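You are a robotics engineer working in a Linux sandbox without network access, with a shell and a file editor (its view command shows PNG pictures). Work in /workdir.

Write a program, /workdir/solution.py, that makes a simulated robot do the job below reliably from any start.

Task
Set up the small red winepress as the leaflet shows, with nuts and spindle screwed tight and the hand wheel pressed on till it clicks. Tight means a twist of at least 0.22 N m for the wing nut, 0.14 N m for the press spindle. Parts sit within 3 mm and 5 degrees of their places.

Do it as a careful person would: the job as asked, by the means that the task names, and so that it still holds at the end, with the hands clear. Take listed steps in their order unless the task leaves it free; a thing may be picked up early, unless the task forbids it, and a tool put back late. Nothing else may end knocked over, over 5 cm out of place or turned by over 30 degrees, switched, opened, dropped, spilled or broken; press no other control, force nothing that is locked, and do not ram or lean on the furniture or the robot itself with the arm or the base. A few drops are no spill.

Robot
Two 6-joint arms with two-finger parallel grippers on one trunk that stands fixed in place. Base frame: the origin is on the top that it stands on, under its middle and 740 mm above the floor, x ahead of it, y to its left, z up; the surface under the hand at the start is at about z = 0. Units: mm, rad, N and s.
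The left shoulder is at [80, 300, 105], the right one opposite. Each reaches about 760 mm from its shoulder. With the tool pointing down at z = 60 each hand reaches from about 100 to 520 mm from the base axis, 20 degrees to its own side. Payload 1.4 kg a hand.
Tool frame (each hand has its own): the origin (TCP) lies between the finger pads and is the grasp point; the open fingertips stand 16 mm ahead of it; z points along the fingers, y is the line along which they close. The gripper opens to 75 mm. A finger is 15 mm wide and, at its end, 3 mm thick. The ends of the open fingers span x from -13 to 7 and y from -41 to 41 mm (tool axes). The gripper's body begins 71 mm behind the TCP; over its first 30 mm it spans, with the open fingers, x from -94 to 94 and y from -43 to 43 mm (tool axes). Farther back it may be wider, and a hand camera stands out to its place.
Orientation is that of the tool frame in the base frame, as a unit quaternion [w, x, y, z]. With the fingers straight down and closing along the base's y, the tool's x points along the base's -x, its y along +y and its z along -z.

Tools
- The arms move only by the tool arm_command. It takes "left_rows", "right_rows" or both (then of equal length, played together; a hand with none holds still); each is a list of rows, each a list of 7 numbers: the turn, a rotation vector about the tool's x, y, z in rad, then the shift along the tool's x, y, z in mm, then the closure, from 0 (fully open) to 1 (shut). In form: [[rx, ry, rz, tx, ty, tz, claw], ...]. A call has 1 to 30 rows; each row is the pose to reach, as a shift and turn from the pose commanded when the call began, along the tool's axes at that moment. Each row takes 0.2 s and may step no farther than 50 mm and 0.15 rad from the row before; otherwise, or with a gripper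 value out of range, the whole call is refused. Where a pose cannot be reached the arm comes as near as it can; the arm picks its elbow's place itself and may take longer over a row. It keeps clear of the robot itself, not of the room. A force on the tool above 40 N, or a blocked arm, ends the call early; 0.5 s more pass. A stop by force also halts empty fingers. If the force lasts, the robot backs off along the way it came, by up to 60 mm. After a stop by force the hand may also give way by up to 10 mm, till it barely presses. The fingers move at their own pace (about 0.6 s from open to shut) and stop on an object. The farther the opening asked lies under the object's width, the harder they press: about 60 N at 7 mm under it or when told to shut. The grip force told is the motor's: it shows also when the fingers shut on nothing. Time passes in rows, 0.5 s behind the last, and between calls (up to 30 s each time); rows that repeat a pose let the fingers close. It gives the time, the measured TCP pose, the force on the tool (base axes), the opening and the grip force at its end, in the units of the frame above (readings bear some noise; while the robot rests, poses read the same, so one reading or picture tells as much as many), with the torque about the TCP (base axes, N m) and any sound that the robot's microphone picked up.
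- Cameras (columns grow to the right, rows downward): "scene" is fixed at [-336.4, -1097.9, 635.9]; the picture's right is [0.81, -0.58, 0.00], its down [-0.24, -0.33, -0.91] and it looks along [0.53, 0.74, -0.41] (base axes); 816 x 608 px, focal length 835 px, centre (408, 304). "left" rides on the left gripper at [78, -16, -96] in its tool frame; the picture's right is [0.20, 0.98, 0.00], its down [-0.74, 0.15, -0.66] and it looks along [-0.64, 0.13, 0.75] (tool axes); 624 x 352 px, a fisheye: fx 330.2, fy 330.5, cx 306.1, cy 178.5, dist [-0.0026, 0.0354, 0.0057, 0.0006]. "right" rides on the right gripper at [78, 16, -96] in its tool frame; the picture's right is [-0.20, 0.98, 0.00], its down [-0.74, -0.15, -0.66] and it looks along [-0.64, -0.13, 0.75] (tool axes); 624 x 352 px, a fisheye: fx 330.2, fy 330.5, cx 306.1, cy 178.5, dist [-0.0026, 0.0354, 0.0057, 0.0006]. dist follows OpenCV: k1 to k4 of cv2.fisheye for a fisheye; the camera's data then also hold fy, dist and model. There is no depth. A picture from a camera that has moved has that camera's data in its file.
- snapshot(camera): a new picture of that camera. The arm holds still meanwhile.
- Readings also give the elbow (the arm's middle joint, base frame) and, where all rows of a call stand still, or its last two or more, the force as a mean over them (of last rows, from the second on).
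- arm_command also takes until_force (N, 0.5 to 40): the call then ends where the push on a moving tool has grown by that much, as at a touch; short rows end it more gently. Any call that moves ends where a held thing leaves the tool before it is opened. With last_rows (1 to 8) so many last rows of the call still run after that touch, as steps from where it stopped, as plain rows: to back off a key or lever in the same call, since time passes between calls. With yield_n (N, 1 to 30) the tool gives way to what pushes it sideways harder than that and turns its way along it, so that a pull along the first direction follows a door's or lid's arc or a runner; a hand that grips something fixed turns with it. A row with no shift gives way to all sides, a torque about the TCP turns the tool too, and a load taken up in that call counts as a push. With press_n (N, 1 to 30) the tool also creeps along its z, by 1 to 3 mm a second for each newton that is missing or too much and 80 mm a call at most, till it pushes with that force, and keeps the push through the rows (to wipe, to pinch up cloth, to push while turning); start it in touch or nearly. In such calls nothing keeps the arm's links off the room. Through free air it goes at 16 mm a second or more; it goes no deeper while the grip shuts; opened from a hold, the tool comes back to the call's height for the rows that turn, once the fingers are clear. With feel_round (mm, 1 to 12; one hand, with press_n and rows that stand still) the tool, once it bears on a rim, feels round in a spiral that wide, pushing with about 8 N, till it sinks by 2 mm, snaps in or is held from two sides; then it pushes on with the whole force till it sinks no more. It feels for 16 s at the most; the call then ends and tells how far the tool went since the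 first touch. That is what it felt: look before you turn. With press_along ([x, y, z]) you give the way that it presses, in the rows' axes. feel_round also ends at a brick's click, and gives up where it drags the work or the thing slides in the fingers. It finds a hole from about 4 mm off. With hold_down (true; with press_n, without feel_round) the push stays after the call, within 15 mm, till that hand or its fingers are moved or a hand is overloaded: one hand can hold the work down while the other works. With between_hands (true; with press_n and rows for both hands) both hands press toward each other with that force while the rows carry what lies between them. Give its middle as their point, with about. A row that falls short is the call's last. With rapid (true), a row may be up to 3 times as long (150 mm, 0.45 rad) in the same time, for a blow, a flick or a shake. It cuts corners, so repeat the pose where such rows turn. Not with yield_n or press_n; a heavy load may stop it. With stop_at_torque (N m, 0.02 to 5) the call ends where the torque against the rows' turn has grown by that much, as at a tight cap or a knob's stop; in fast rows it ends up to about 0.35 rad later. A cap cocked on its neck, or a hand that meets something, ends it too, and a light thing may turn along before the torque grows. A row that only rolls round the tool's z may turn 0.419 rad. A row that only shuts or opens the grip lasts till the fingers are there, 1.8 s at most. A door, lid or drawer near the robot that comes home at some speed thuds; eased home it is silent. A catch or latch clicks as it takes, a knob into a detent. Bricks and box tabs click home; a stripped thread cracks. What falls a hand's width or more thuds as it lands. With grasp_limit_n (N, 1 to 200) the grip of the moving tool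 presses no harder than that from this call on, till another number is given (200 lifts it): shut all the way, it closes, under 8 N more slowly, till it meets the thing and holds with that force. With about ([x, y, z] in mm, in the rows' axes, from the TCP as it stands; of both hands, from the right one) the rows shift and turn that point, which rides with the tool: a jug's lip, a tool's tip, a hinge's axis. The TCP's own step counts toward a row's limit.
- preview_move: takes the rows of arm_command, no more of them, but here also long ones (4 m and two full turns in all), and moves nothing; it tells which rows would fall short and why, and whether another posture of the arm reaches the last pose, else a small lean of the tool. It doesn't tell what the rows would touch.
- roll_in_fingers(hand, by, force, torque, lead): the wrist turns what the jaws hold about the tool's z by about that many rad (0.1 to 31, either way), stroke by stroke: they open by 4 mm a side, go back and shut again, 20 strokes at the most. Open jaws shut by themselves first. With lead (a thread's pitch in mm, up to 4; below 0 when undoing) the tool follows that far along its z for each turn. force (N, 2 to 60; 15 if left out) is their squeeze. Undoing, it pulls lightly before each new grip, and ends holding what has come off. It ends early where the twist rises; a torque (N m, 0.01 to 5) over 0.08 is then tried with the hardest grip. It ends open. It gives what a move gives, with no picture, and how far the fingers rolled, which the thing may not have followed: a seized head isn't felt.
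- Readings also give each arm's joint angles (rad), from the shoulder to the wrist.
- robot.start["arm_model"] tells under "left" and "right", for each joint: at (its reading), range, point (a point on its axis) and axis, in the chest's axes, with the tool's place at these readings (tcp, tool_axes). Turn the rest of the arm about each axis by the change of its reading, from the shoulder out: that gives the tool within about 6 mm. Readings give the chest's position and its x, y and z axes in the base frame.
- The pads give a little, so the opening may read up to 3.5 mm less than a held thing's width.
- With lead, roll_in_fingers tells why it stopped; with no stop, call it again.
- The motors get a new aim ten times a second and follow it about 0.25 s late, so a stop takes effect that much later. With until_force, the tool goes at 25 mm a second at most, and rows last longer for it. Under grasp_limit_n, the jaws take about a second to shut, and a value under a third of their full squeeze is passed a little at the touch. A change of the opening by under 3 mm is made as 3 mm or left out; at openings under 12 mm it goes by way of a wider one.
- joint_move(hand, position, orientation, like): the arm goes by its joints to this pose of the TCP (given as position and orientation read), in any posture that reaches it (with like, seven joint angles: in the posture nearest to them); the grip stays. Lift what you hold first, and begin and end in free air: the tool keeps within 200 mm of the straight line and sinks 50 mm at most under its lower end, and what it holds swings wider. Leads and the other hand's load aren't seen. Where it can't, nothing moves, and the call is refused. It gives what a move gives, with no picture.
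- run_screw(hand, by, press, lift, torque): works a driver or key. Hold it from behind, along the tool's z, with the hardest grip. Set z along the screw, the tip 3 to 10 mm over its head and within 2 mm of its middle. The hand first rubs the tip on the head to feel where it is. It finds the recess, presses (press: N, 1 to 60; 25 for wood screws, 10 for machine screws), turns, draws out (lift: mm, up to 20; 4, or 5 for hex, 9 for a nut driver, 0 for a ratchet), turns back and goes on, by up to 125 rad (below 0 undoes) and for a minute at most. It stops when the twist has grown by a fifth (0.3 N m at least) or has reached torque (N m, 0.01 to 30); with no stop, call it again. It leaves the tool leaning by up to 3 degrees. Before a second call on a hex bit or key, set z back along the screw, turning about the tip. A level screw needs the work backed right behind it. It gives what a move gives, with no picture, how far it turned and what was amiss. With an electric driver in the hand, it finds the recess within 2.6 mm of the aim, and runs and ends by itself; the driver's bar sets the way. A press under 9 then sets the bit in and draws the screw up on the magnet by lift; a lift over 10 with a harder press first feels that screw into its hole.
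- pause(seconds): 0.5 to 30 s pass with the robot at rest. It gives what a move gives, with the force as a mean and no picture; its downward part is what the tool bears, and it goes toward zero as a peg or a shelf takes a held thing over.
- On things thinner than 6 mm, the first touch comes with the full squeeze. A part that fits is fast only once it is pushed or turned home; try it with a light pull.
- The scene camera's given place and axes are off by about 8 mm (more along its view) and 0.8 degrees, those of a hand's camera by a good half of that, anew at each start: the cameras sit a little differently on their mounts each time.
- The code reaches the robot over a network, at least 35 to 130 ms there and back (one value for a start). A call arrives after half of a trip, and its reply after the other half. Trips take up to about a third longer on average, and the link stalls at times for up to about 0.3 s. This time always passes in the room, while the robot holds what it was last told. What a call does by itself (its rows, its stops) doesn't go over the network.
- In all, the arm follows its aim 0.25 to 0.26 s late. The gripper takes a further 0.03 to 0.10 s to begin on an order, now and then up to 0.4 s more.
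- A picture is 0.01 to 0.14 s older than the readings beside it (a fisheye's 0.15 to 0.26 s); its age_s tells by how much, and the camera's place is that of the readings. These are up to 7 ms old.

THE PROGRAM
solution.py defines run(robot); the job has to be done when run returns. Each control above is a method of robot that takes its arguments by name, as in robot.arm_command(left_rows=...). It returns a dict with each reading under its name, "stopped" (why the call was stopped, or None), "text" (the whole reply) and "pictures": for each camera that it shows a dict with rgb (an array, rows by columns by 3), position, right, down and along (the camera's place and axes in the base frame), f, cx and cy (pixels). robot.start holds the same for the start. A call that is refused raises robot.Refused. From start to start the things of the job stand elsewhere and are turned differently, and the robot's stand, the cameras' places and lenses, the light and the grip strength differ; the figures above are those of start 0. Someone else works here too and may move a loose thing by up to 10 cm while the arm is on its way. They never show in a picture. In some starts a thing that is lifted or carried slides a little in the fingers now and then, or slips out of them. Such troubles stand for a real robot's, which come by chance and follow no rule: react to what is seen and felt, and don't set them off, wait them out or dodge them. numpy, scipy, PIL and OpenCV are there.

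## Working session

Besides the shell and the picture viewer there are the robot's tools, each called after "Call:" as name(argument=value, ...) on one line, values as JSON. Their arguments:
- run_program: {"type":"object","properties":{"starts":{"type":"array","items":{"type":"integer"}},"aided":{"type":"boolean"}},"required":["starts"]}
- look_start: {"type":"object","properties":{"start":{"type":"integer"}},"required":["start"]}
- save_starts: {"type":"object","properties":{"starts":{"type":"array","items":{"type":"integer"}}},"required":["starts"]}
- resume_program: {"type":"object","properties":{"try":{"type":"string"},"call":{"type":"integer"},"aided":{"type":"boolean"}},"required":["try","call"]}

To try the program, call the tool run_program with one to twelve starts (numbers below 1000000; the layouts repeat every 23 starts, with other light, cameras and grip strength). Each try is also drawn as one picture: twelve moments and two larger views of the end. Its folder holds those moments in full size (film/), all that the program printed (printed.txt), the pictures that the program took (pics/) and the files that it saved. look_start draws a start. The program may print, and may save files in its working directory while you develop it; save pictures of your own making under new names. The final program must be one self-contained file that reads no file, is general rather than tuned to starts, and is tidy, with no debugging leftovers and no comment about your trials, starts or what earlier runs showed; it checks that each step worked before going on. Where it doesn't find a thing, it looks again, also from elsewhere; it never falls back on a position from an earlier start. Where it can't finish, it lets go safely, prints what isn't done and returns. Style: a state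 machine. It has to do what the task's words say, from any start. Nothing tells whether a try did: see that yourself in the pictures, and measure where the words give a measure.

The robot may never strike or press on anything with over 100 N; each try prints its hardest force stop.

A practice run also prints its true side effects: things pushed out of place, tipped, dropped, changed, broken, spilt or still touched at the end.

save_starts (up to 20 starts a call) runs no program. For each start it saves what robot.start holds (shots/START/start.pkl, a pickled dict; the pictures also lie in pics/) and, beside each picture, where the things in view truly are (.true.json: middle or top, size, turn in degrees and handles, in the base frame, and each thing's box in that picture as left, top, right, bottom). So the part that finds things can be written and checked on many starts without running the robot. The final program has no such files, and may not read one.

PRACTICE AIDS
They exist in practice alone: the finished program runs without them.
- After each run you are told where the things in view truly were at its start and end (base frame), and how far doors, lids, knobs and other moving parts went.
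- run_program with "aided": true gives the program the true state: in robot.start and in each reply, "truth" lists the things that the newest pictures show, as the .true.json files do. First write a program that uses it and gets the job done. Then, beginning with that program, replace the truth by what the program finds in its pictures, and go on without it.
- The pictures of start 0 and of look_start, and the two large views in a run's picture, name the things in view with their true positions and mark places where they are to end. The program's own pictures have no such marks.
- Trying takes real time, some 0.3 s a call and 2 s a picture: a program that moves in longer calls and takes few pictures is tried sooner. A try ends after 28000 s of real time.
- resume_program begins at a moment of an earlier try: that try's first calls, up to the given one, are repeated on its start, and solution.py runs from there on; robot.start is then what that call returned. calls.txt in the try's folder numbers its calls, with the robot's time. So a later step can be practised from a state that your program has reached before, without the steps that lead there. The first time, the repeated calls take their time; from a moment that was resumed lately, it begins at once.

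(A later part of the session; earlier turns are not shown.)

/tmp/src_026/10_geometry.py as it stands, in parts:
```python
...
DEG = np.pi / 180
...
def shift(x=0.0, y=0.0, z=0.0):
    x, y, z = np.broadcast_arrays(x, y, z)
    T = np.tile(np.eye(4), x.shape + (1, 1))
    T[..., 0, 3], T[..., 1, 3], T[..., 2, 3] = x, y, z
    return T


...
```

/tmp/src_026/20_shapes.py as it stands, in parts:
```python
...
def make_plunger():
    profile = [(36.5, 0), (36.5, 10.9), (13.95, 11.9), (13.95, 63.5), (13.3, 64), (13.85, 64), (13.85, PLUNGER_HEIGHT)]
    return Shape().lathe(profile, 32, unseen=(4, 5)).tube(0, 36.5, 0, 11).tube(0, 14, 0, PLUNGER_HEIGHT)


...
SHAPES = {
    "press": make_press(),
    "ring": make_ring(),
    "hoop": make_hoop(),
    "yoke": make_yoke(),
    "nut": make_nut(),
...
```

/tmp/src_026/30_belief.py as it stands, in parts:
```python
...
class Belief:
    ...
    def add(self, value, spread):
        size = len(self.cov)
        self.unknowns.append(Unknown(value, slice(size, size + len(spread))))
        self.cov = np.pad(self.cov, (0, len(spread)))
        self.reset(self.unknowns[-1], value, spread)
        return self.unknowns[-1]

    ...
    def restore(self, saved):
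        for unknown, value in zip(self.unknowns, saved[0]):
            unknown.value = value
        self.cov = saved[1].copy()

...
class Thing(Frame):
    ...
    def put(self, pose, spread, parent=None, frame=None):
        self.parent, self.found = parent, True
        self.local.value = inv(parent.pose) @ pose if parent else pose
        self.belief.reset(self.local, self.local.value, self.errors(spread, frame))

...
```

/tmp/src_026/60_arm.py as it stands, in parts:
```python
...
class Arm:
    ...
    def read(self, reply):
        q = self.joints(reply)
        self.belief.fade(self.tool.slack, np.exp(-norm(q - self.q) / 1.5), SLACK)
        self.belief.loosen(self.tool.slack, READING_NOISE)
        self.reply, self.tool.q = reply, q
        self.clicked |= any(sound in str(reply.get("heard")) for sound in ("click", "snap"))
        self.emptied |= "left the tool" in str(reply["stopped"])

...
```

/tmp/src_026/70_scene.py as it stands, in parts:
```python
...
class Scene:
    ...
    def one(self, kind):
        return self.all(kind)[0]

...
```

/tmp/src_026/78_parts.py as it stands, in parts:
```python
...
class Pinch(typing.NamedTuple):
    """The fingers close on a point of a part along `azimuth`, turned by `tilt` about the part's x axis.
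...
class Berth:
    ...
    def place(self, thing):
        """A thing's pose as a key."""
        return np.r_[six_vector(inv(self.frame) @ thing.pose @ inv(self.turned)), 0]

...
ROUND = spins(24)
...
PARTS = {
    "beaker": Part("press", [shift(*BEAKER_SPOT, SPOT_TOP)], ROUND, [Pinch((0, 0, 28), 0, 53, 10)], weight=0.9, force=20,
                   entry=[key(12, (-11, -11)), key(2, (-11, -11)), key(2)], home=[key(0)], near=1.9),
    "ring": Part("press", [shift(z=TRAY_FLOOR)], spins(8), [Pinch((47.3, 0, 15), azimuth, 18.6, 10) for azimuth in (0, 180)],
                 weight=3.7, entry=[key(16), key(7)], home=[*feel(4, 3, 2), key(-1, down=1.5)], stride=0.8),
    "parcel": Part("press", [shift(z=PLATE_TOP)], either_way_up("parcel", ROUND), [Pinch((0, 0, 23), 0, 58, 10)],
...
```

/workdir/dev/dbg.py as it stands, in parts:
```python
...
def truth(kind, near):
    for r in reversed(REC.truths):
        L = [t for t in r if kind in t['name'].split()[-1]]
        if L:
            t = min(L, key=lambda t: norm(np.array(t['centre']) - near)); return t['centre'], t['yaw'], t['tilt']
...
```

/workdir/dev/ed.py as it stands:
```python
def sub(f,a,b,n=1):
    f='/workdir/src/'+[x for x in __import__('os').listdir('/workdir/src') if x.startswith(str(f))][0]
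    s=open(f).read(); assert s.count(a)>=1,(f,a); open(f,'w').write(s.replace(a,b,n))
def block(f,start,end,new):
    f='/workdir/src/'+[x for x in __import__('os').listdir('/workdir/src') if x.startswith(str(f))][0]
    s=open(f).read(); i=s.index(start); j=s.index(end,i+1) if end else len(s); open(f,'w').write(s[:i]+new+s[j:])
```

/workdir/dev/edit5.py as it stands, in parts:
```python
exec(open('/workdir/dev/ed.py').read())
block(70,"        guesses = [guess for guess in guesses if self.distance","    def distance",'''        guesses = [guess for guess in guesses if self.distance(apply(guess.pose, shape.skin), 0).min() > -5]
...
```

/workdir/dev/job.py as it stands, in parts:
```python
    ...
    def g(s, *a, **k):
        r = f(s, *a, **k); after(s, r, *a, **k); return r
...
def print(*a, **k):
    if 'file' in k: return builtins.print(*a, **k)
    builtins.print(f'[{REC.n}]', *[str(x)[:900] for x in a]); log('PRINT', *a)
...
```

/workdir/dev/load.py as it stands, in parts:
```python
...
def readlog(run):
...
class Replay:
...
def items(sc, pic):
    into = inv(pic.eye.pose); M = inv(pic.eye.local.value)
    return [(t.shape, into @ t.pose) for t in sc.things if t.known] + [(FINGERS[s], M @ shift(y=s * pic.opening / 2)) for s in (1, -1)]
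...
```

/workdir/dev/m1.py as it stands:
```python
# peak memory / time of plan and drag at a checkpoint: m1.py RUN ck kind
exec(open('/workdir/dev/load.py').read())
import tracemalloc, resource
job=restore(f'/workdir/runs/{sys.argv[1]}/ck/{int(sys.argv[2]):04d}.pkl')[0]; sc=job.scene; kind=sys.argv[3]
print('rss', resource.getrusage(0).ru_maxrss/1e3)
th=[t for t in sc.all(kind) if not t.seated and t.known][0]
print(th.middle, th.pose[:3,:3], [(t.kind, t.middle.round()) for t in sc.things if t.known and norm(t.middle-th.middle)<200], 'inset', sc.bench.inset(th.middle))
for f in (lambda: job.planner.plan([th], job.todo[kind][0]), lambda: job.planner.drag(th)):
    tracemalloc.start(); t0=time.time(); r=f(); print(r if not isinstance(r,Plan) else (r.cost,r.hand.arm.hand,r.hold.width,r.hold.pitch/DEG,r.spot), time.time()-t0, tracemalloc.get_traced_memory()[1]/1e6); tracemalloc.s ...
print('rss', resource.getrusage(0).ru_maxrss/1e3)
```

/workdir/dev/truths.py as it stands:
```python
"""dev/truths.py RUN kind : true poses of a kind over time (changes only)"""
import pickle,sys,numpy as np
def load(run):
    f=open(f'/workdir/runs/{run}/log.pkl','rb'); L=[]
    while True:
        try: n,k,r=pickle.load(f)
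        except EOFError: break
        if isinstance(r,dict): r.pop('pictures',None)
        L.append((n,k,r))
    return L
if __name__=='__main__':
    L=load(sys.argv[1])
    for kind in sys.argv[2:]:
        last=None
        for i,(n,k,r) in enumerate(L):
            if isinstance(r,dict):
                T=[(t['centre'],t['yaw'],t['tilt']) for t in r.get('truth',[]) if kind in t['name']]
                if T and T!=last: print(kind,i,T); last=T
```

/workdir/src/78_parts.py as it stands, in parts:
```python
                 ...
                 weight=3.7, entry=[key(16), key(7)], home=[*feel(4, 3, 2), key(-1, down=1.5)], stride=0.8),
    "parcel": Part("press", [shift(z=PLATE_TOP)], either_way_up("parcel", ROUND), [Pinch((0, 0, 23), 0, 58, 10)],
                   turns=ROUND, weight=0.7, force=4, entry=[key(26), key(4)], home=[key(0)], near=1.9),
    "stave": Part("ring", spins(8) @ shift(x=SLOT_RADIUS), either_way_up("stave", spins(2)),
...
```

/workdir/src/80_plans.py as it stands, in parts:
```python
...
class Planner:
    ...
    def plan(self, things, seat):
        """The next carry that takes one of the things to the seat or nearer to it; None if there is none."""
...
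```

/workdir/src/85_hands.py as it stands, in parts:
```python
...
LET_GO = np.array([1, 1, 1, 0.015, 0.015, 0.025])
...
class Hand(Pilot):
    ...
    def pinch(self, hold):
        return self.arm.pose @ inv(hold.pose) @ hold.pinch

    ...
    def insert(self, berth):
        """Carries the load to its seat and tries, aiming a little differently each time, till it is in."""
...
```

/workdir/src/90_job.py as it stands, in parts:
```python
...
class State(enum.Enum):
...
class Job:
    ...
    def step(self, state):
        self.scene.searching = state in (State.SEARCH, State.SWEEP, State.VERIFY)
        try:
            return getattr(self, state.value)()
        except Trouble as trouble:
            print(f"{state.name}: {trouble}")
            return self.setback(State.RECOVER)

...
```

```bash
cd /workdir && cat dev/rp.py; echo ------; cat dev/load.py; echo ------; sed -n 1,200p dev/job.py; echo -----; cat dev/keep.py
```

```text
# generic replay: exec'd by a script that defines patches in PATCH(); args SRC RUN ck stop
import sys,os
src=sys.argv[1]
exec(open('/workdir/dev/load.py').read().replace('/workdir/src/',src+'/'))
run,n,stop=sys.argv[2],int(sys.argv[3]),int(sys.argv[4])
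R=Replay(run,stop)
for _ in range(n): next(R.it);R.n+=1
job,state,_,_=restore(f'/workdir/runs/{run}/ck/{n:04d}.pkl',R)
for a in job.scene.arms: a.robot=R
sc=job.scene
def go():
    global state
    try:
        while state is not State.DONE: state=job.step(state)
    except Replay.End as e: print('end',e)
------
import glob, pickle, sys, time
for _f in sorted(glob.glob('/workdir/src/*.py')): exec(compile(open(_f).read(), _f, 'exec'))
np.set_printoptions(precision=2, suppress=True, linewidth=200)
def readlog(run):
    run = '/workdir/runs/' + run
    with open(run + '/log.pkl', 'rb') as f:
        while True:
            try: n, k, r = pickle.load(f)
            except Exception: return
            if isinstance(r, dict):
                for p in (r.get('pictures') or {}).values(): p['rgb'] = cv2.imdecode(p['rgb'], 1)
            yield n, k, r
def crop(im, cx, cy, w, h, z, lab='', gain=1.0):
    M = np.float32([[z, 0, -(cx - w / 2) * z + (z - 1) / 2], [0, z, -(cy - h / 2) * z + (z - 1) / 2]])
    o = cv2.warpAffine(im, M, (int(w * z), int(h * z)), flags=cv2.INTER_CUBIC)
    if gain != 1: o = (255 * (o / 255.) ** (1 / gain)).astype(np.uint8)
    o = np.ascontiguousarray(o[..., ::-1]); cv2.putText(o, str(lab), (3, 16), 0, .55, (0, 255, 255), 2); return o
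def grid(ims, cols, out='/workdir/v/a.png', scale=1):
    h = max(i.shape[0] for i in ims); w = max(i.shape[1] for i in ims); rows = -(-len(ims) // cols); S = np.zeros((rows * h, cols * w, 3), np.uint8)
    for k, i in enumerate(ims): r, c = divmod(k, cols); S[r * h:r * h + i.shape[0], c * w:c * w + i.shape[1]] = i
    cv2.imwrite(out, S if scale == 1 else cv2.resize(S, None, fx=scale, fy=scale, interpolation=cv2.INTER_AREA))
class Replay:
    class Refused(Exception): pass
    class End(BaseException): pass
    def __init__(s, run, stop=1e9):
        s.it = readlog(run); s.start = next(s.it)[2]; s.truth = {}; s.n = 0; s.stop = stop; s.note(s.start)
    def note(s, r):
        for t in r.get('truth') or []: s.truth[(t['name'].split()[-1], *t['centre'][:2])] = t
    def __getattr__(s, name):
        if name.startswith('__'): raise AttributeError(name)
        def call(**k):
            s.n += 1
            n, k0, r = next(s.it, (None,) * 3)
            if n != name or s.n > s.stop: raise s.End(f'call {s.n}: {name} vs {n}')
            if isinstance(r, str): raise s.Refused(r)
            s.note(r); return r
        return call
def draw(pic, items, z=2, gain=1.2, box=None, lab=''):
    x0, y0, w, h = box or (0, 0, *pic.size); im = crop(pic.rgb, x0 + w / 2, y0 + h / 2, w, h, z, lab, gain)
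    for i, (sh, T) in enumerate(items):
        P, *_ = outline(sh, T, 5 / z / 330); P = apply(T, P); P = P[pic.inside(pic.project(P))]
        for j, (o, U) in enumerate(items):
            if j != i: P = P[~hidden(P, apply(U, o.triangles))]
        for u, v in (pic.project(P) - [x0, y0] + .5) * z - .5: cv2.rectangle(im, (int(u), int(v)), (int(u) + 1, int(v) + (z > 2)), (0, 255, 0), -1)
    return im
def items(sc, pic):
    into = inv(pic.eye.pose); M = inv(pic.eye.local.value)
    return [(t.shape, into @ t.pose) for t in sc.things if t.known] + [(FINGERS[s], M @ shift(y=s * pic.opening / 2)) for s in (1, -1)]
exec(open('/workdir/dev/keep.py').read())

if hasattr(Scene,'leads'): Thing.ruled_out=[]; Arm.emptied=False; Picture.screens=[]; Picture.unblotted=1
------
# dev tail: logs, checkpoints, resume
import glob, traceback, json
CFG = json.load(open(os.environ.get('CFG', '/workdir/dev/cfg.json'))); json.dump(CFG, open('cfg.json', 'w'))
LAB = CFG.get('lab', {}).get(str(START))
def _wrap(cls, name, after):
    f = getattr(cls, name)
    def g(s, *a, **k):
        r = f(s, *a, **k); after(s, r, *a, **k); return r
    setattr(cls, name, g)
def _rel(b, t): return fmt(inv(b.frame) @ t.pose @ inv(b.turned))
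def _F(arm): return np.array(arm.reply[arm.hand + '_force'])
_wrap(Hand, 'line_up', lambda s, r, b, p: log('  lined', _rel(b, s.arm.held), 'want', fmt(p[:6]), 'F', _F(s.arm)))
_wrap(Hand, 'guide', lambda s, r, b, a, k: log('  guided', _rel(b, s.arm.held), 'want', fmt(k[-1][:6]), 'F', _F(s.arm), 'open', s.arm.opening))
_wrap(Hand, 'try_seat', lambda s, r, b, st, aim, al: log('  try_seat', r, aim[:2]))
_wrap(Hand, 'take', lambda s, r, t, tw, h: log('  took', r, s.arm.hand, 'open', s.arm.opening, 'w', h.width, 'pitch', round(h.pitch / DEG), 'grip', s.arm.reply[s.arm.hand + '_grip_force']))
_wrap(Hand, 'let_go', lambda s, r, p: log('  let go'))
def _turned(s, r, angles, **k):
    log(f'   turn rows {len(angles)} got {(s.held_at-s.bearing)/DEG:.0f} twist {s.arm.twist:.2f} open {s.arm.opening:.1f} z {s.thing.pose[2,3]:.1f}', 'F', _F(s.arm), 'drift', (s.arm.pose - s.screwed(s.held_at - s.bearing) @ s.held[0])[:3, 3])
_wrap(Screwing, 'turn_through', _turned)
_wrap(Screwing, 'take_hold', lambda s, r: log(f'  stroke {s.strokes} grip {s.grip} at {(s.held_at-s.low)/DEG:.0f} open {s.arm.opening:.1f} twist {s.arm.twist:.2f}', truth(s.thing.kind, s.thing.middle)))
_read = Arm.read
KEYS = set()
def _read2(s, r):
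    _read(s, r)
    new = set(r) - KEYS; KEYS.update(r)
    odd = [k for k in r if not k.startswith(('left_', 'right_', 'chest', 'left joints', 'right joints')) and k not in ('t', 'text', 'stopped', 'pictures', 'truth', 'stops so far')]
    if odd: log('   reply', {k: r[k] for k in odd})
Arm.read = _read2
def _now(job): return max(a.reply['t'] for a in job.scene.arms)
import builtins
def print(*a, **k):
    if 'file' in k: return builtins.print(*a, **k)
    builtins.print(f'[{REC.n}]', *[str(x)[:900] for x in a]); log('PRINT', *a)
def dev_run(job, state):
    global JOB
    t0 = time.time(); JOB = job
    for kind in job.todo if LAB else ():
        if kind not in CFG['labs'][LAB]: job.todo[kind] = []
    if LAB: job.todo['stave'] = job.todo['stave'][:CFG.get('labstaves', 8)]
    while state is not State.DONE:
        if state is State.CHOOSE or state is State.CLICK or (state is State.GRIP_THREAD and job.screwing is None):
            os.makedirs('ck', exist_ok=True); save((job, state, REC.n, REC.last), f'ck/{REC.n:04d}.pkl')
            if job.kind in CFG.get('stop_after', []) and not job.todo[job.kind]: state = State.FINISH
        if state not in (State.GRIP_THREAD, State.RUN_DOWN):
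            log(state.name, job.kind, f't {_now(job):.0f} real {time.time()-t0:.0f} cpu {time.process_time():.0f}')
        was = state
        state = job.step(state)
        if was is State.CHOOSE and state is State.FETCH:
            p = job.plan; log(f' plan {job.kind} {p.hand.arm.hand} cost {p.cost:.1f} w {p.hold.width} pitch {p.hold.pitch/DEG:.0f} spot {p.spot is not None} seat', fmt(job.seat), 'pinch z', round(p.hold.pinch[2, 3]), 'to tilt', p.spot is not None and round(angle_between(p.spot[:3, 2], UP) / DEG))
        if was is State.CHECK and job.thing and job.berth:
            log('  sits', _rel(job.berth, job.thing), truth(job.kind, job.thing.middle))
        if LAB:
            if state in (State.GRIP_THREAD, State.CLICK): state = State.ADVANCE
            if state is State.REVIEW: state = State.FINISH
            if job.setbacks > CFG.get('patience', 99) and was is not State.FINISH and state is not State.DONE:
                print('GAVE UP', job.kind)
                try:
                    job.finish()
                except Trouble as e: print('finish', e)
                if job.kind in ('ring', 'yoke', 'spindle') or any(a.held for a in job.scene.arms): state = State.DONE
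                else: job.thing.seated = True; state = State.ADVANCE; job.setbacks = 0
        if time.time() - t0 > CFG.get('real', 1e9) and state is State.CHOOSE: state = State.FINISH
        if job.setbacks > CFG.get('patience', 99) and state is not State.DONE and was is not State.FINISH: state = State.FINISH
    print('left', [k for k, v in job.todo.items() if v])
    print(f'calls {REC.n} t {_now(job):.0f} real {time.time()-t0:.0f} cpu {time.process_time():.0f} rss {__import__("resource").getrusage(0).ru_maxrss//1000}')
def _mark(r): return (r.get('t'), str(r.get('left_joint angles')), str(r.get('right_joint angles')))
_put = Recorder.put
def _put2(s, name, k, r):
    _put(s, name, k, r)
    if isinstance(r, dict): s.last = _mark(r)
Recorder.put = _put2
def run(robot):
    robot = Recorder(robot)
    try:
        if robot.start.get('t', 1) > 0.5:
            job, state, robot.n, _ = restore('/workdir/runs/' + CFG['resume'][str(START)], robot)
            for a in job.scene.arms: a.robot = robot
        else: job, state = Job(robot), State.SURVEY
        dev_run(job, state)
    except Exception:
        print('CRASH', traceback.format_exc()[-500:])
# drops on purpose, to practise the recovery
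DROPS = [tuple(d) for d in CFG.get('drops', {}).get(str(START), [])]; COUNT = {}
if LAB:
    _r = np.random.default_rng(START)
    DROPS += [(k, n, int(_r.integers(4, 9))) for k, ns in CFG['labs'][LAB].items() for n in ns]
_insert = Hand.insert
def _insert2(s, berth):
    arm = s.arm; kind = arm.held.kind; COUNT[kind] = COUNT.get(kind, 0) + 1
    d = [d for d in DROPS if d[0] == kind and d[1] == COUNT[kind]]
    if not d: return _insert(s, berth)
    robot = arm.robot
    class Dropper:
        Refused = robot.Refused
        def __getattr__(_, n): return getattr(robot, n)
        def arm_command(_, **k):
            rows = k[arm.hand + '_rows']
            if len(rows) < 11: return robot.arm_command(**k)
            rows = rows[:min(d[0][2], len(rows) - 5) + 1]
            for r in rows[-2:]: r[6] = 0.0
            arm.robot = robot; arm.read(robot.arm_command(**{arm.hand + '_rows': rows}, grasp_limit_n=200)); arm.forget_aim(); arm.emptied = True
            JOB.setbacks = 0; s.tried = []
            raise Trouble('dropped on purpose')
    arm.robot = Dropper()
    try: _insert(s, berth)
    finally: arm.robot = robot
Hand.insert = _insert2
def loose_truth(sc, thing):
    out = []
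    for tr in REC.truths[::-1]:
        for t in tr:
            if thing.kind == t['name'].split()[-1] and not any(o.known and o.kind == thing.kind and norm(o.middle - t['centre']) < 28 for o in sc.things) and not any(norm(np.array(t['centre']) - u[0]) < 3 for u in out): out.append((t['centre'], t['tilt']))
    return out
_leads = Scene.leads
def _leads2(s, thing, pictures, area):
    t0 = time.process_time(); os.makedirs('ld', exist_ok=True)
    save((s, s.things.index(thing), [area], [(p.rgb, p.eye.pose, p.eye.local.value, p.opening, p.wood, p.focal, p.centre, p.lens) for p in pictures], list(REC.truths)), f'ld/{REC.n:04d}.pkl')
    L = _leads(s, thing, pictures, area)
    log(f' leads {thing.kind} pics {len(pictures)} cpu {time.process_time()-t0:.0f} true', loose_truth(s, thing), '|', ' | '.join(f'{"free" if g.free else "flat"} q{g.quality:.2f} {g.middle.round()} t{angle_between(g.pose[:3, 2], UP)/DEG:.0f}' for g in L[:3]))
    if len(pictures) in range(1, 6):
        ims = []
        for p in pictures:
            im = _crop(p.rgb, 312, 176, 624, 352, 1, gain=1.25)
            for g, c in zip(L[:2], ((0, 255, 0), (255, 0, 255))):
                for e in g.outlines([p], 1):
                    for u, v in e.uv: cv2.rectangle(im, (int(u + .5), int(v + .5)), (int(u + .5), int(v + .5)), c, -1)
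            ims.append(im)
        ims += [ims[0] * 0] * (len(ims) % 2)
        cv2.imwrite(f'ld/{REC.n:04d}.jpg', np.vstack([np.hstack(ims[i:i + 2]) for i in range(0, len(ims), 2)]), [cv2.IMWRITE_JPEG_QUALITY, 92])
    return L
Scene.leads = _leads2
_wrap(Scene, 'accept', lambda s, r, t, g: s.searching and log(' accepted', t.kind, t.middle, 'z axis', t.pose[:3, 2]))
-----
import pickle, io
def _names():
    g = globals(); m = {id(v): ('g', k) for k, v in g.items() if isinstance(v, (type, Shape))}
    m.update({id(v): ('s', k) for k, v in SHAPES.items()})
    m.update({id(v): ('p', k) for k, v in g.get('PARTS', {}).items()}); return m
def save(obj, path):
    m = _names()
    class P(pickle.Pickler):
        def persistent_id(s, o):
            if type(o).__name__ in ('Recorder', 'Replay', 'Fake') : return ('r', 0)
            return m.get(id(o))
    with open(path, 'wb') as f: P(f).dump(obj)
def restore(path, robot=None):
    class U(pickle.Unpickler):
        def persistent_load(s, p): return robot if p[0] == 'r' else {'g': globals(), 's': SHAPES, 'p': globals().get('PARTS')}[p[0]][p[1]]
    with open(path, 'rb') as f: return U(f).load()
```

```bash
cd /workdir && cat src/30_belief.py; sed -n 1,203p src/60_arm.py
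```

```text
# ---------------------------------------------------------------------------
# What is known about the arms and the things: one Gaussian over a tree of frames
# ---------------------------------------------------------------------------

class Unknown:
    """A pose or a list of numbers that the belief estimates."""

    def __init__(self, value, at):
        self.value, self.at = value, at


class Belief:
    def __init__(self):
        self.unknowns = []
        self.cov = np.zeros((0, 0))

    def add(self, value, spread):
        size = len(self.cov)
        self.unknowns.append(Unknown(value, slice(size, size + len(spread))))
        self.cov = np.pad(self.cov, (0, len(spread)))
        self.reset(self.unknowns[-1], value, spread)
        return self.unknowns[-1]

    def drop_after(self, count):
        del self.unknowns[count:]
        size = self.unknowns[-1].at.stop
        self.cov = self.cov[:size, :size]

    def reset(self, unknown, value, spread):
        unknown.value = value
        self.cov[unknown.at] = self.cov[:, unknown.at] = 0
        self.loosen(unknown, spread)

    def loosen(self, unknown, spread):
        """Adds doubt: standard deviations, or a matrix whose columns are independent errors."""
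        root = np.diag(spread) if np.ndim(spread) == 1 else spread
        self.cov[unknown.at, unknown.at] += root @ root.T

    def fade(self, unknown, kept, spread):
        """Lets a list of numbers drift back toward zero with the given spread."""
        unknown.value = unknown.value * kept
        self.cov[unknown.at] *= kept
        self.cov[:, unknown.at] *= kept
        self.loosen(unknown, np.sqrt(1 - kept ** 2) * spread)

    def save(self):
        return [unknown.value for unknown in self.unknowns], self.cov.copy()

    def restore(self, saved):
        for unknown, value in zip(self.unknowns, saved[0]):
            unknown.value = value
        self.cov = saved[1].copy()

    def update(self, rounds):
        """Iterated Kalman update. Each round lists (Jacobian, information, gradient) terms."""
        before, size = self.save()[0], len(self.cov)
        change, cov = np.zeros(size), self.cov
        for terms in rounds:
            information, gradient = np.zeros((size, size)), np.zeros(size)
            for G, H, g in terms:
                used = np.flatnonzero(G.any(0))
                information[np.ix_(used, used)] += G[:, used].T @ H @ G[:, used]
                gradient += g @ G
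            cov = np.linalg.solve(np.eye(size) + self.cov @ information, self.cov)
            change = cov @ (gradient + information @ change)
            for unknown, value in zip(self.unknowns, before):
                step = change[unknown.at]
                unknown.value = value + step if value.ndim == 1 else value @ motion(step)
        self.cov = (cov + cov.T) / 2


class Frame:
    """A frame whose pose in its parent frame is estimated."""

    def __init__(self, belief, parent, local):
        self.belief, self.parent, self.local = belief, parent, local

    @property
    def pose(self):
        return self.parent.pose @ self.local.value if self.parent else self.local.value

    def jacobian(self):
        """How the frame moves in the world with each number of the belief."""
        G = self.parent.jacobian() if self.parent else np.zeros((6, len(self.belief.cov)))
        G[:, self.local.at] += adjoint(self.pose)
        return G

    def relative(self, other):
        """This frame as the other sees it, and the Jacobian of that in its own axes."""
        pose = self.pose
        return inv(other.pose) @ pose, adjoint(inv(pose)) @ (self.jacobian() - other.jacobian())


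class Tool(Frame):
    """The true tool frame: joint readings plus their offsets, flex under gravity and slack."""

    def __init__(self, base, side, errors, slack, q):
        super().__init__(base.belief, base, None)
        self.side, self.errors, self.slack, self.q = side, errors, slack, q

    def joint_error(self, q):
        offset, flex = self.errors.value.reshape(2, 6)
        return offset + flex * gravity_torque(q) + self.slack.value

    def frames(self, q):
        return self.parent.pose @ np.array(links(q + self.joint_error(q), self.side))

    def pose_at(self, q):
        return self.parent.pose @ forward(q + self.joint_error(q), self.side)

    def joints_for(self, pose):
        """The joint readings at which the tool truly has this pose."""
        true = inverse(inv(self.parent.pose) @ pose, self.side)
        return true - self.joint_error(true - self.joint_error(true))

    @property
    def pose(self):
        return self.pose_at(self.q)

    def jacobian(self):
        columns = jacobian(self.frames(self.q), np.zeros(3)).T
        G = self.parent.jacobian()
        G[:, self.errors.at] = np.c_[columns, columns * gravity_torque(self.q)]
        G[:, self.slack.at] = columns
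        return G


class Thing(Frame):
    """A part, lying on the table, seated on another part or held by a tool."""

    def __init__(self, belief, kind):
        super().__init__(belief, None, belief.add(np.eye(4), np.zeros(6)))
        self.kind, self.shape = kind, SHAPES[kind]
        self.found = self.seated = False
        self.missed_at, self.ruled_out = [], []

    @property
    def known(self):
        return self.found and getattr(self.parent, "known", True)

    @property
    def root(self):
        """The thing at the bottom of the pile that this one is in."""
        return self.parent.root if isinstance(self.parent, Thing) else self

    @property
    def middle(self):
        return apply(self.pose, self.shape.middle)

    def errors(self, spread, frame):
        """Errors along and about a frame's axes (else the world's, through the middle) in the thing's own."""
        return adjoint(inv(self.pose) @ (shift(*self.middle) if frame is None else frame)) * spread

    def put(self, pose, spread, parent=None, frame=None):
        self.parent, self.found = parent, True
        self.local.value = inv(parent.pose) @ pose if parent else pose
        self.belief.reset(self.local, self.local.value, self.errors(spread, frame))

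    def loosen(self, spread, frame=None):
        self.belief.loosen(self.local, self.errors(spread, frame))
# ---------------------------------------------------------------------------
# Driving a soft arm with friction
# ---------------------------------------------------------------------------

FULL_OPENING = 75.0
STIFFNESS = np.array([80.0, 80.0, 80.0, 10.0, 10.0, 10.0]) * 1000
SLACK = np.array([0.12, 0.12, 0.15, 0.2, 0.2, 0.2]) * DEG
READING_NOISE = np.full(6, 0.03 * DEG)
MOUNTS = {1: motion([78, -16, -96, -0.599, -0.488, 1.304]), -1: motion([78, 16, -96, -0.516, -0.633, 1.690])}
SWINGS = lattice([1], *[(-1, 1)] * 5) * [1.0, 1.5, 1.5, 1.5, 1.5, 1.2] * DEG
USUAL_LEAD = np.r_[0.22, 0.3, 0.3, 0.4, 0.4, 0.3, 0, 0.1, 0.07, 0.1, 0.1, 0.1, np.zeros(12)] * DEG
LEAD_SPREAD = np.repeat([0.12, 0.04, 0.15, 0.06], 6) * DEG
ORIGIN = np.zeros(3)


class Trouble(Exception):
    """Something didn't go as it should; the state machine decides what follows."""


def paced(path, speeds):
    """Rows along a joint path, at about the given mm a row for each leg, eased at both ends."""
    poses = forward(path, 0)
    steps = six_vector(inv(poses[:-1]) @ poses[1:])
    lengths = np.max([norm(steps[:, :3]), 330 * norm(steps[:, 3:]), 240 * np.abs(np.diff(path, axis=0)).max(1)], 0)
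    times = np.r_[0, np.cumsum(lengths / speeds + 1e-6)]
    rows = int(times[-1]) + 4
    rates = np.minimum(1, np.minimum(np.arange(1, rows + 1) / 2, np.arange(rows, 0, -1) ** 1.5 / 8))
    at = times[-1] * np.cumsum(rates) / rates.sum()
    return np.stack([np.interp(at, times, joint) for joint in path.T], 1)


def within_limits(q, margin):
    """The nearest posture that the joints allow. Where the elbow can't stretch enough, its neighbours make up for it."""
    lack = np.maximum(0, JOINT_LOW[2] + margin - q[..., 2:3])
    return np.clip(q + lack * [0, -0.49, 1, -0.51, 0, 0], JOINT_LOW + margin, JOINT_HIGH - margin)


def give(frames, point):
    """How far each joint's aim has to lie beyond the joint for a point of the tool to press down with 1 N."""
    return -jacobian(frames, apply(frames[-1], point))[..., 2] / STIFFNESS


class Friction:
    """Learns how far each joint's aim has to lead the joint: friction, sag and the load's weight."""

    def __init__(self):
        self.belief = Belief()
        self.model = self.belief.add(USUAL_LEAD, LEAD_SPREAD)
        self.weight, self.load_at = self.belief.add(np.zeros(1), [0.0]), ORIGIN

    def terms(self, q, direction):
        load = gravity_torque(q)
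        factors = np.stack([direction, direction * np.abs(load), np.ones_like(q), load], -2)
        lift = -give(links(q, 0), self.load_at)
        return np.concatenate([factors[..., k, None, :] * np.eye(6) for k in range(4)] + [lift[..., None]], -1)

    def lead(self, q, direction):
        return self.terms(q, direction + 0 * q) @ np.r_[self.model.value, self.weight.value]

    def learn(self, q, direction, lead, spread):
        weight = np.diag(np.ones(6) / spread ** 2)
        surprise = np.clip(lead - self.lead(q, direction), -5 * spread, 5 * spread)
        self.belief.loosen(self.model, np.repeat([0.01, 0, 0.04, 0], 6) * DEG)
        self.belief.update([[(self.terms(q, direction), weight, weight @ surprise)]])

    def forget(self):
        self.belief.reset(self.model, USUAL_LEAD, LEAD_SPREAD)

    def expect_load(self, weight, point=ORIGIN):
        self.belief.reset(self.weight, np.array([weight]), [0.2 * weight])
        self.load_at = point


class Arm:
    def __init__(self, robot, belief, hand):
        self.robot, self.belief, self.hand = robot, belief, hand
        self.side = 1 if hand == "left" else -1
        base = Frame(belief, None, belief.add(np.eye(4), [8, 8, 8, 0.03, 0.03, 0.03]))
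        flex, flex_spread = np.array([[0, 0.7, 0.95, 7, 13, 13], [0.1, 0.4, 0.4, 2, 3, 4]]) / 1000
        errors = belief.add(np.r_[np.zeros(6), flex], np.r_[np.full(6, 0.035), flex_spread])
        self.tool = Tool(base, self.side, errors, belief.add(np.zeros(6), SLACK), self.joints(robot.start))
        self.eye = Frame(belief, self.tool, belief.add(MOUNTS[self.side], [3, 3, 5, 0.006, 0.006, 0.006]))
        self.friction, self.wood = Friction(), np.zeros(3)
        self.reply, self.held, self.claw = robot.start, None, 0.0
        self.clicked = self.emptied = False
        self.forget_aim()

    q = property(lambda self: self.tool.q)
    pose = property(lambda self: self.tool.pose)
    opening = property(lambda self: self.reply[self.hand + "_opening"])
    twist = property(lambda self: self.reply[self.hand + "_ft_torque"][2])
    base = property(lambda self: np.array([60.0, 300.0 * self.side, 0.0]))

    def balls(self):
        """Balls (x, y, z, radius) that cover the arm as it stands; the last three cover its hand."""
        frames = self.tool.frames(self.q)
        return np.concatenate([np.c_[apply(frames[link], balls[:, :3]), balls[:, 3]] for link, balls in ARM_BALLS.items()])

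    def joints(self, reply):
        q = np.array(reply[self.hand + "_joint angles"], float)[[0, 1, 3, 4, 5, 6]]
        return (q - [0, 0, 0, 0, np.pi / 2, 0]) * [-self.side, 1, 1, 1, -self.side, -self.side]

    def read(self, reply):
        q = self.joints(reply)
        self.belief.fade(self.tool.slack, np.exp(-norm(q - self.q) / 1.5), SLACK)
        self.belief.loosen(self.tool.slack, READING_NOISE)
        self.reply, self.tool.q = reply, q
        self.clicked |= any(sound in str(reply.get("heard")) for sound in ("click", "snap"))
        self.emptied |= "left the tool" in str(reply["stopped"])

    def forget_aim(self):
        """Rows count from the commanded pose; after a stop that is only known roughly."""
        self.aim, self.aim_known, self.direction = self.q, False, np.zeros(6)

    def fix_aim(self):
        """In free air, a joint move makes the commanded pose known again."""
        if self.aim_known:
            return
        aim = within_limits(self.aim, 0.02)
        pose = forward(aim, self.side)
        x, y, z, w = Rotation.from_matrix(pose[:3, :3]).as_quat().tolist()
        try:
            self.read(self.robot.joint_move(hand=self.hand, position=pose[:3, 3].tolist(), orientation=[w, x, y, z]))
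            self.aim, self.aim_known = aim, True
        except self.robot.Refused:
            pass

    def send(self, aims, **options):
        """Plays joint aims as rows, split where a step or a call would be too long."""
        aims = np.r_[[self.aim], within_limits(aims, 0.005)]
        poses = forward(aims, self.side)
        steps = six_vector(inv(poses[:-1]) @ poses[1:])
        parts = np.maximum(norm(steps[:, :3]) / 46, norm(steps[:, 3:]) / 0.14).astype(int) + 1
        aims = np.concatenate([np.linspace(a, b, n + 1)[1:] for a, b, n in zip(aims, aims[1:], parts)])
        for chunk in np.array_split(aims, -(-len(aims) // 30)):
            steps = six_vector(inv(forward(self.aim, self.side)) @ forward(chunk, self.side))
            rows = np.c_[steps[:, 3:], steps[:, :3], np.full(len(steps), self.claw)].tolist()
            try:
                reply = self.robot.arm_command(**{self.hand + "_rows": rows}, **options)
            except self.robot.Refused as refusal:
                raise Trouble(f"a move of the {self.hand} arm was refused: {refusal}")
            self.read(reply)
            self.aim = chunk[-1]
            if reply["stopped"] or any("out of reach" in key for key in reply):
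                self.forget_aim()
                raise Trouble(f"the {self.hand} arm stopped short: {reply['stopped'] or 'out of reach'}")

    def lead_for(self, rows):
        """The aims that take the joints along the rows against their friction."""
        directions, last = [], self.q
        for q in rows:
            self.direction = np.clip(self.direction + (q - last) / (0.08 * DEG), -1, 1)
            directions.append(self.direction)
            last = q
        return rows + self.friction.lead(rows, np.array(directions))

    def bear(self, rows, point, forces, swings=0.0):
        """Follows rows while a point of the tool presses down with the given forces.

        Meanwhile all joints swing to and fro, which keeps them from sticking and rocks the tool about that point.
        """
        frames = self.tool.frames(rows[-1])
        swing = SWINGS[norm(SWINGS @ jacobian(frames, apply(frames[-1], point))[:, :3]).argmin()]
        beats = swings * (-1) ** (np.arange(len(rows)) // 2)
        self.direction = np.zeros(6)
        bends = forces[:, None] * give(self.tool.frames(rows), point)
        self.send(rows + self.friction.lead(rows, self.direction) + bends + np.outer(beats, swing))

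    def arrive(self, q, leeway, spread):
        """Learns from the lag at the end of a move in free air, unless the tool is more than `leeway` off."""
        if norm((self.tool.pose_at(within_limits(q, 0.01)) - self.pose)[:3, 3]) > leeway + 9 * (not self.aim_known):
            self.friction.forget()
            raise Trouble(f"the {self.hand} arm is held back")
        self.friction.learn(self.q, self.direction, self.aim - self.q, spread)

    def settle(self, q, point, swing):
        """In free air, a swing that dies down leaves the joints nearer to their aims than a plain move does."""
        self.bear(np.tile(q, (18, 1)), point, np.zeros(18), np.r_[np.linspace(swing, 0.2, 17), 0])
        self.arrive(q, 10, 0.17 * DEG)

    def follow(self, path, speed=32, free=True):
        """Runs along a joint path, through free air or in touch with something."""
        rows = paced(np.r_[[self.q], path], speed)
        self.send(self.lead_for(np.r_[rows, rows[-1:]]))
        if free:
            self.arrive(rows[-1], 17, np.where(np.abs(self.direction) > 0.99, 0.25, 0.7) * DEG)

    def straight(self, pose, start=None):
        """The joint path on which the tool goes straight to a pose."""
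        return self.tool.joints_for(between(self.pose if start is None else start, pose, np.linspace(0, 1, 13)[1:]))

    def relax(self):
        """Takes the strain off the joints, so that the tool stays where it is and pushes nothing."""
        self.direction = np.zeros(6)
        self.send(np.linspace(self.aim, self.q + self.friction.lead(self.q, self.direction), 3)[1:])

    def grip(self, opening, force=200):
        self.claw = float(np.clip(1 - opening / FULL_OPENING, 0, 1))
        self.send(np.tile(self.aim, (2, 1)), grasp_limit_n=force)

    def snapshot(self, eye=None):
        data = self.robot.snapshot(camera=self.hand)["pictures"][self.hand]
        return Picture(data, eye or self.eye, self.opening, self.wood)
```

```bash
cd /workdir && cat > dev/pl.py <<'E'
# replay the plunger step with a scaled shape: pl.py RUN scale...
exec(open('/workdir/dev/load.py').read())
import re
run=sys.argv[1]
txt=open(f'/workdir/runs/{run}/dev.txt').read()
n=int(re.findall(r'\[(\d+)\] FETCH plunger',txt)[-1]); end=int(re.findall(r'\[(\d+)\] ADVANCE plunger',txt)[-1])
L=[]
for i,e in enumerate(readlog(run)):
    if i>end: break
    if i>n or i==0: L.append(e)
base=SHAPES['plunger']
for s in map(float,sys.argv[2:]):
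    sh=make_plunger(); sh.triangles=sh.triangles*s; sh.ends=sh.ends*s; SHAPES['plunger']=sh
    R=Replay.__new__(Replay); R.it=iter(L[1:]); R.start=L[0][2]; R.truth={}; R.n=n; R.stop=end
    job,state,_,_=restore(f'/workdir/runs/{run}/ck/{n:04d}.pkl',R)
    for a in job.scene.arms: a.robot=R
    out=[]; g=Hand.let_go
    def lg(h,p): out.append(job.berth.place(h.arm.held)[:3]); g(h,p)
    Hand.let_go=lg
    try:
        while state is not State.ADVANCE: state=job.step(state)
        out.append(job.berth.place(job.thing)[:3])
    except Replay.End as e: out.append(str(e))
    Hand.let_go=g
    t=[v['centre'] for k,v in R.truth.items() if k[0]=='plunger'][-1]
    print(run,s,job.hand.arm.hand[0],*out,t,flush=True)
E
export OMP_NUM_THREADS=1 OPENBLAS_NUM_THREADS=1; ls runs | grep 027 | grep -v 140 | xargs -P2 -I{} timeout 280 python3 dev/pl.py {} 1 0.992 2>&1 | cut -c1-150
```

```text
027_start126 1.0 r [0.52 0.86 1.3 ] [-1.02  1.28 -0.13] [351.0, -159.0, 130.0]
027_start125 1.0 r [ 0.64 -0.59  0.58] [-0.97 -1.01 -0.18] [351.0, -111.0, 130.0]
027_start126 0.992 r call 518: arm_command vs snapshot [351.0, -159.0, 130.0]
027_start125 0.992 r [ 0.37 -0.72  1.13] call 430: arm_command vs None [351.0, -111.0, 130.0]
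027_start132 1.0 r [ 0.82 -0.48  2.68] [-1.09  0.1  -0.32] [351.0, -111.0, 130.0]
INSERT: the right arm is held back
027_start132 0.992 r call 344: arm_command vs snapshot [351.0, -111.0, 130.0]
027_start131 1.0 r [ 0.27 -0.19  0.35] [ 0.77 -0.82 -0.31] [303.0, -111.0, 130.0]
027_start131 0.992 r call 389: arm_command vs snapshot [229.0, -307.0, 50.0]
027_start133 1.0 r [ 0.11 -0.06 -0.02] [-0.99  0.5   0.08] [353.0, -110.0, 134.0]
027_start135 1.0 r [ 0.53 -0.39  0.56] [ 0.05 -0.52  0.44] [303.0, -111.0, 130.0]
027_start133 0.992 r call 418: snapshot vs arm_command [353.0, -110.0, 134.0]
027_start135 0.992 r [-0.03 -0.85  1.41] [-0.21 -0.76  1.25] [303.0, -111.0, 130.0]
027_start137 1.0 r [-0.96 -0.49  0.38] [-1.11 -0.91 -0.51] [351.0, -112.0, 130.0]
027_start143 1.0 r [-0.34  0.93  0.88] [-0.64  1.16 -0.5 ] [351.0, -159.0, 130.0]
027_start137 0.992 r call 409: arm_command vs snapshot [351.0, -110.0, 135.0]
INSERT: the right arm is held back
027_start143 0.992 r call 348: arm_command vs snapshot [351.0, -159.0, 130.0]
027_start144 1.0 r [-0.29 -0.24  1.55] [-0.43 -1.2  -0.01] [352.0, -162.0, 130.0]
027_start144 0.992 r [-0.55 -0.35  2.16] [-0.66 -1.3   0.78] [352.0, -162.0, 130.0]
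```

```bash
cd /workdir && for s in 125 126 132 133 137 143 144; do echo "== $s: $(grep -E 'INSERT plunger|CHECK plunger' runs/027_start$s/dev.txt | cut -c1-14 | tr '\n' ' ') $(grep 'plan plunger' runs/027_start$s/dev.txt | cut -c8-60)"; python3 dev/truths.py 027_start$s plunger | tail -7 | sed 's/plunger //; s/\.0//g' | tr -d '[]()' | tr '\n' ';'; echo; done
```

```text
== 125: [418] INSERT p [427] CHECK pl  plan plunger right cost 1.3 w 27.8 pitch 30 spot Fals
421 352, -109, 161, -5, 0;422 352, -109, 137, -5, 0;424 352, -112, 135, -5, 0;425 352, -111, 131, -5, 0;426 351, -111, 131, -5, 0;427 351, -111, 130, -5, 0;469 351, -112, 130, -5, 0;
== 126: [505] INSERT p [516] CHECK pl  plan plunger right cost 1.4 w 27.8 pitch 30 spot Fals
509 353, -160, 136, -48, 0;511 354, -160, 137, -48, 0;512 352, -160, 137, -48, 0;513 352, -160, 136, -48, 0;514 352, -159, 132, -48, 0;515 351, -159, 132, -48, 0;516 351, -159, 130, -48, 0;
== 132: [334] INSERT p [342] CHECK pl  plan plunger right cost 1.3 w 27.8 pitch 30 spot Fals
333 520, -508, 50, 80, 0;335 354, -111, 192, 128, 0;337 353, -111, 159, 128, 0;338 353, -111, 135, 128, 0;340 352, -110, 133, 128, 1;341 351, -111, 132, 128, 0;342 351, -111, 130, 128, 0;
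== 133: [405] INSERT p [417] CHECK pl  plan plunger right cost 1.3 w 27.8 pitch 30 spot Fals
408 352, -110, 160, -148, 0;409 353, -109, 136, -148, 0;411 352, -110, 136, -148, 0;412 352, -111, 134, -148, 0;413 353, -110, 135, -148, 0;414 353, -110, 134, -148, 0;415 352, -110, 130, -148, 0;
== 137: [397] INSERT p [415] CHECK pl  plan plunger right cost 1.3 w 27.8 pitch 30 spot Fals
408 351, -110, 135, 33, 0;410 353, -110, 136, 33, 0;411 352, -112, 134, 33, 0;412 352, -112, 135, 33, 0;413 351, -111, 131, 33, 0;414 351, -112, 131, 33, 0;415 351, -112, 130, 33, 0;
== 143: [338] INSERT p [346] CHECK pl  plan plunger right cost 1.3 w 27.8 pitch 25 spot Fals
340 351, -162, 194, -69, 0;341 352, -160, 160, -68, 0;342 353, -160, 136, -68, 0;344 352, -159, 131, -68, 0;345 351, -159, 131, -68, 0;346 351, -159, 130, -68, 0;844 351, -160, 130, -68, 0;
== 144: [627] INSERT p [636] CHECK pl  plan plunger right cost 1.2 w 27.8 pitch 25 spot Fals
626 414, -365, 48, -80, 0;628 353, -161, 192, -47, 0;630 352, -160, 160, -46, 0;631 353, -159, 135, -46, 0;633 353, -160, 135, -46, 0;634 352, -161, 131, -46, 0;636 352, -162, 130, -46, 0;
```

```bash
cd /workdir && cat > /tmp/ax.py <<'E'
import sys; sys.path.insert(0,'/workdir/dev')
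from truths import *
import glob
S=[];N=[];Y=[]
for run in [r.split('/')[-1] for r in glob.glob('/workdir/runs/027_*') if '140' not in r]:
    L=load(run)
    seen=set()
    for n,k,r in L:
        if isinstance(r,dict):
            for t in r.get('truth',[]):
                c=np.array(t['centre']); kind=t['name'].split()[-1]
                ax=np.array(min([(353,-110),(353,240),(303,-110),(353,-160)],key=lambda a:np.hypot(*(c[:2]-a))))
                if (kind,*c) in seen: continue
                seen.add((kind,*c))
                if kind=='spindle' and 202<=c[2]<=225 and np.hypot(*(c[:2]-ax))<3: S.append(c[:2]-ax)
    st=[t['centre'] for t in [r for n,k,r in L if isinstance(r,dict) and sum('stave' in t['name'] and 'ring' not in t['name'] for t in r.get('truth',[]))==8][-1]['truth'] if t['name']=='oak stave']
    m=np.mean(st,0); print(run,m)
print(np.mean(S,0),len(S))
E
timeout 300 python3 /tmp/ax.py
```

```text
027_start133 [ 352.75  -110.375  101.   ]
027_start143 [ 352.75  -160.125  101.   ]
027_start126 [ 352.5   -160.125  101.   ]
027_start131 [ 303. -110.  101.]
027_start125 [ 352.625 -110.375  101.   ]
027_start144 [ 352.5   -160.125  101.   ]
027_start137 [ 352.5   -110.375  101.   ]
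027_start135 [ 302.875 -110.125  101.   ]
027_start132 [ 352.625 -110.125  101.   ]
[-0.5 -1.5] 2
```

```bash
cd /workdir && python3 - <<'E'
exec(open('/workdir/dev/ed.py').read())
sub(78,'''ROUND), [Pinch((0, 0, 23), 0, 58, 10)],
                   turns=ROUND,''','''ROUND),
                   [Pinch((0, 0, 23), 0, 58, 10), Pinch((0, 0, 28), 0, 58, 11, margin=12, cost=2)],
                   turns=ROUND,''')
E
cat > dev/repick.py <<'E'
# can each part be taken again from (near) its seat? repick.py RUN
exec(open('/workdir/dev/load.py').read())
import re
run=sys.argv[1]; txt=open(f'/workdir/runs/{run}/dev.txt').read(); rng=np.random.default_rng(0)
for kind in sys.argv[2:] or 'beaker parcel hoop plunger'.split():
    m=re.findall(rf'\[(\d+)\] ADVANCE {kind}',txt)
    if not m: continue
    out=[]
    for k in range(4):
        job=restore(f'/workdir/runs/{run}/ck/{int(m[-1]):04d}.pkl')[0]; sc=job.scene
        th=sc.one(kind); a=k*np.pi/2+0.4
        th.put(shift(3*np.cos(a),3*np.sin(a))@th.pose,LET_GO,th.parent); th.seated=False
        for h in job.hands: h.tried=[]
        p=job.planner.plan([th],PARTS[kind].seats[0])
        out.append(p and f'{p.hand.arm.hand[0]} c{p.cost:.1f} z{p.hold.pinch[2,3]:.0f} p{p.hold.pitch/DEG:.0f}{" spot" if p.spot is not None else ""}')
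    print(run,kind,out,flush=True)
E
export OMP_NUM_THREADS=1 OPENBLAS_NUM_THREADS=1; timeout 100 python3 dev/m1.py 027_start140 125 parcel | cut -c1-200; echo 027_start125 027_start131 027_start126 021_start15 | tr ' ' '\n' | xargs -P2 -I{} timeout 400 python3 dev/repick.py {} 2>&1 | cut -c1-200
```

```text
rss 92.132
[352.38 236.44  78.13] [[-0.5  -0.87  0.  ]
 [ 0.87 -0.5   0.  ]
 [ 0.    0.    1.  ]] [('press', array([332., 229.,  96.])), ('ring', array([355., 237.,  67.])), ('yoke', array([356., 418.,   7.])), ('wheel', array([377.,  56.,   7.])), ('beaker', array([265., 147
(np.float64(4.830458586476958), 'left', 58, np.float64(5.0), None) 2.9974732398986816 3.655848
None 0.09012436866760254 0.128875
rss 96.156
027_start125 beaker ['r c1.4 z28 p20', 'r c1.3 z28 p15', 'r c1.3 z28 p15', 'r c1.4 z28 p20']
027_start131 beaker ['l c1.8 z28 p25', 'l c1.6 z28 p25', 'l c1.6 z28 p25', 'l c1.6 z28 p25']
027_start125 parcel ['r c5.0 z28 p10', 'r c5.0 z28 p-5', 'r c4.9 z28 p-5', 'r c4.9 z28 p-5']
027_start131 parcel ['r c4.7 z28 p-5', 'r c4.7 z28 p5', 'r c4.7 z28 p-5', 'r c4.7 z28 p0']
027_start125 hoop ['r c3.5 z14 p25', 'r c3.3 z14 p25', 'r c3.3 z14 p25', 'r c3.5 z14 p25']
027_start131 hoop ['r c3.4 z14 p25', 'r c3.3 z14 p20', 'r c3.2 z14 p20', 'r c3.6 z14 p20']
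027_start125 plunger ['r c1.5 z57 p30', 'r c1.5 z57 p30', 'r c1.5 z57 p30', 'r c1.5 z57 p30']
027_start131 plunger ['r c1.5 z57 p30', 'r c1.5 z57 p30', 'r c1.5 z57 p25', 'r c1.6 z57 p30']
027_start126 beaker ['r c1.3 z28 p-20', 'r c1.3 z28 p-20', 'r c1.3 z28 p-20', 'r c1.2 z28 p-20']
021_start15 beaker ['l c0.9 z28 p0', 'l c0.9 z28 p0', 'l c0.9 z28 p0', 'l c0.9 z28 p0']
027_start126 parcel ['r c4.7 z28 p5', 'r c4.7 z28 p5', 'r c4.7 z28 p0', 'r c4.7 z28 p0']
027_start126 hoop ['r c3.5 z14 p20', 'r c3.4 z14 p20', 'r c3.6 z14 p20', 'r c3.4 z14 p20']
021_start15 parcel ['l c4.8 z28 p5', 'l c4.8 z28 p5', 'l c4.8 z28 p5', 'l c4.8 z28 p5']
021_start15 hoop ['l c3.4 z14 p25', 'l c3.4 z14 p25', 'l c3.7 z14 p30', 'l c3.8 z14 p25']
027_start126 plunger ['r c1.4 z57 p25', 'r c1.5 z57 p25', 'r c1.5 z57 p25', 'r c1.5 z57 p25']
021_start15 plunger ['l c1.5 z57 p30', 'l c1.6 z57 p30', 'l c1.5 z57 p30', 'l c1.6 z57 p30']
```

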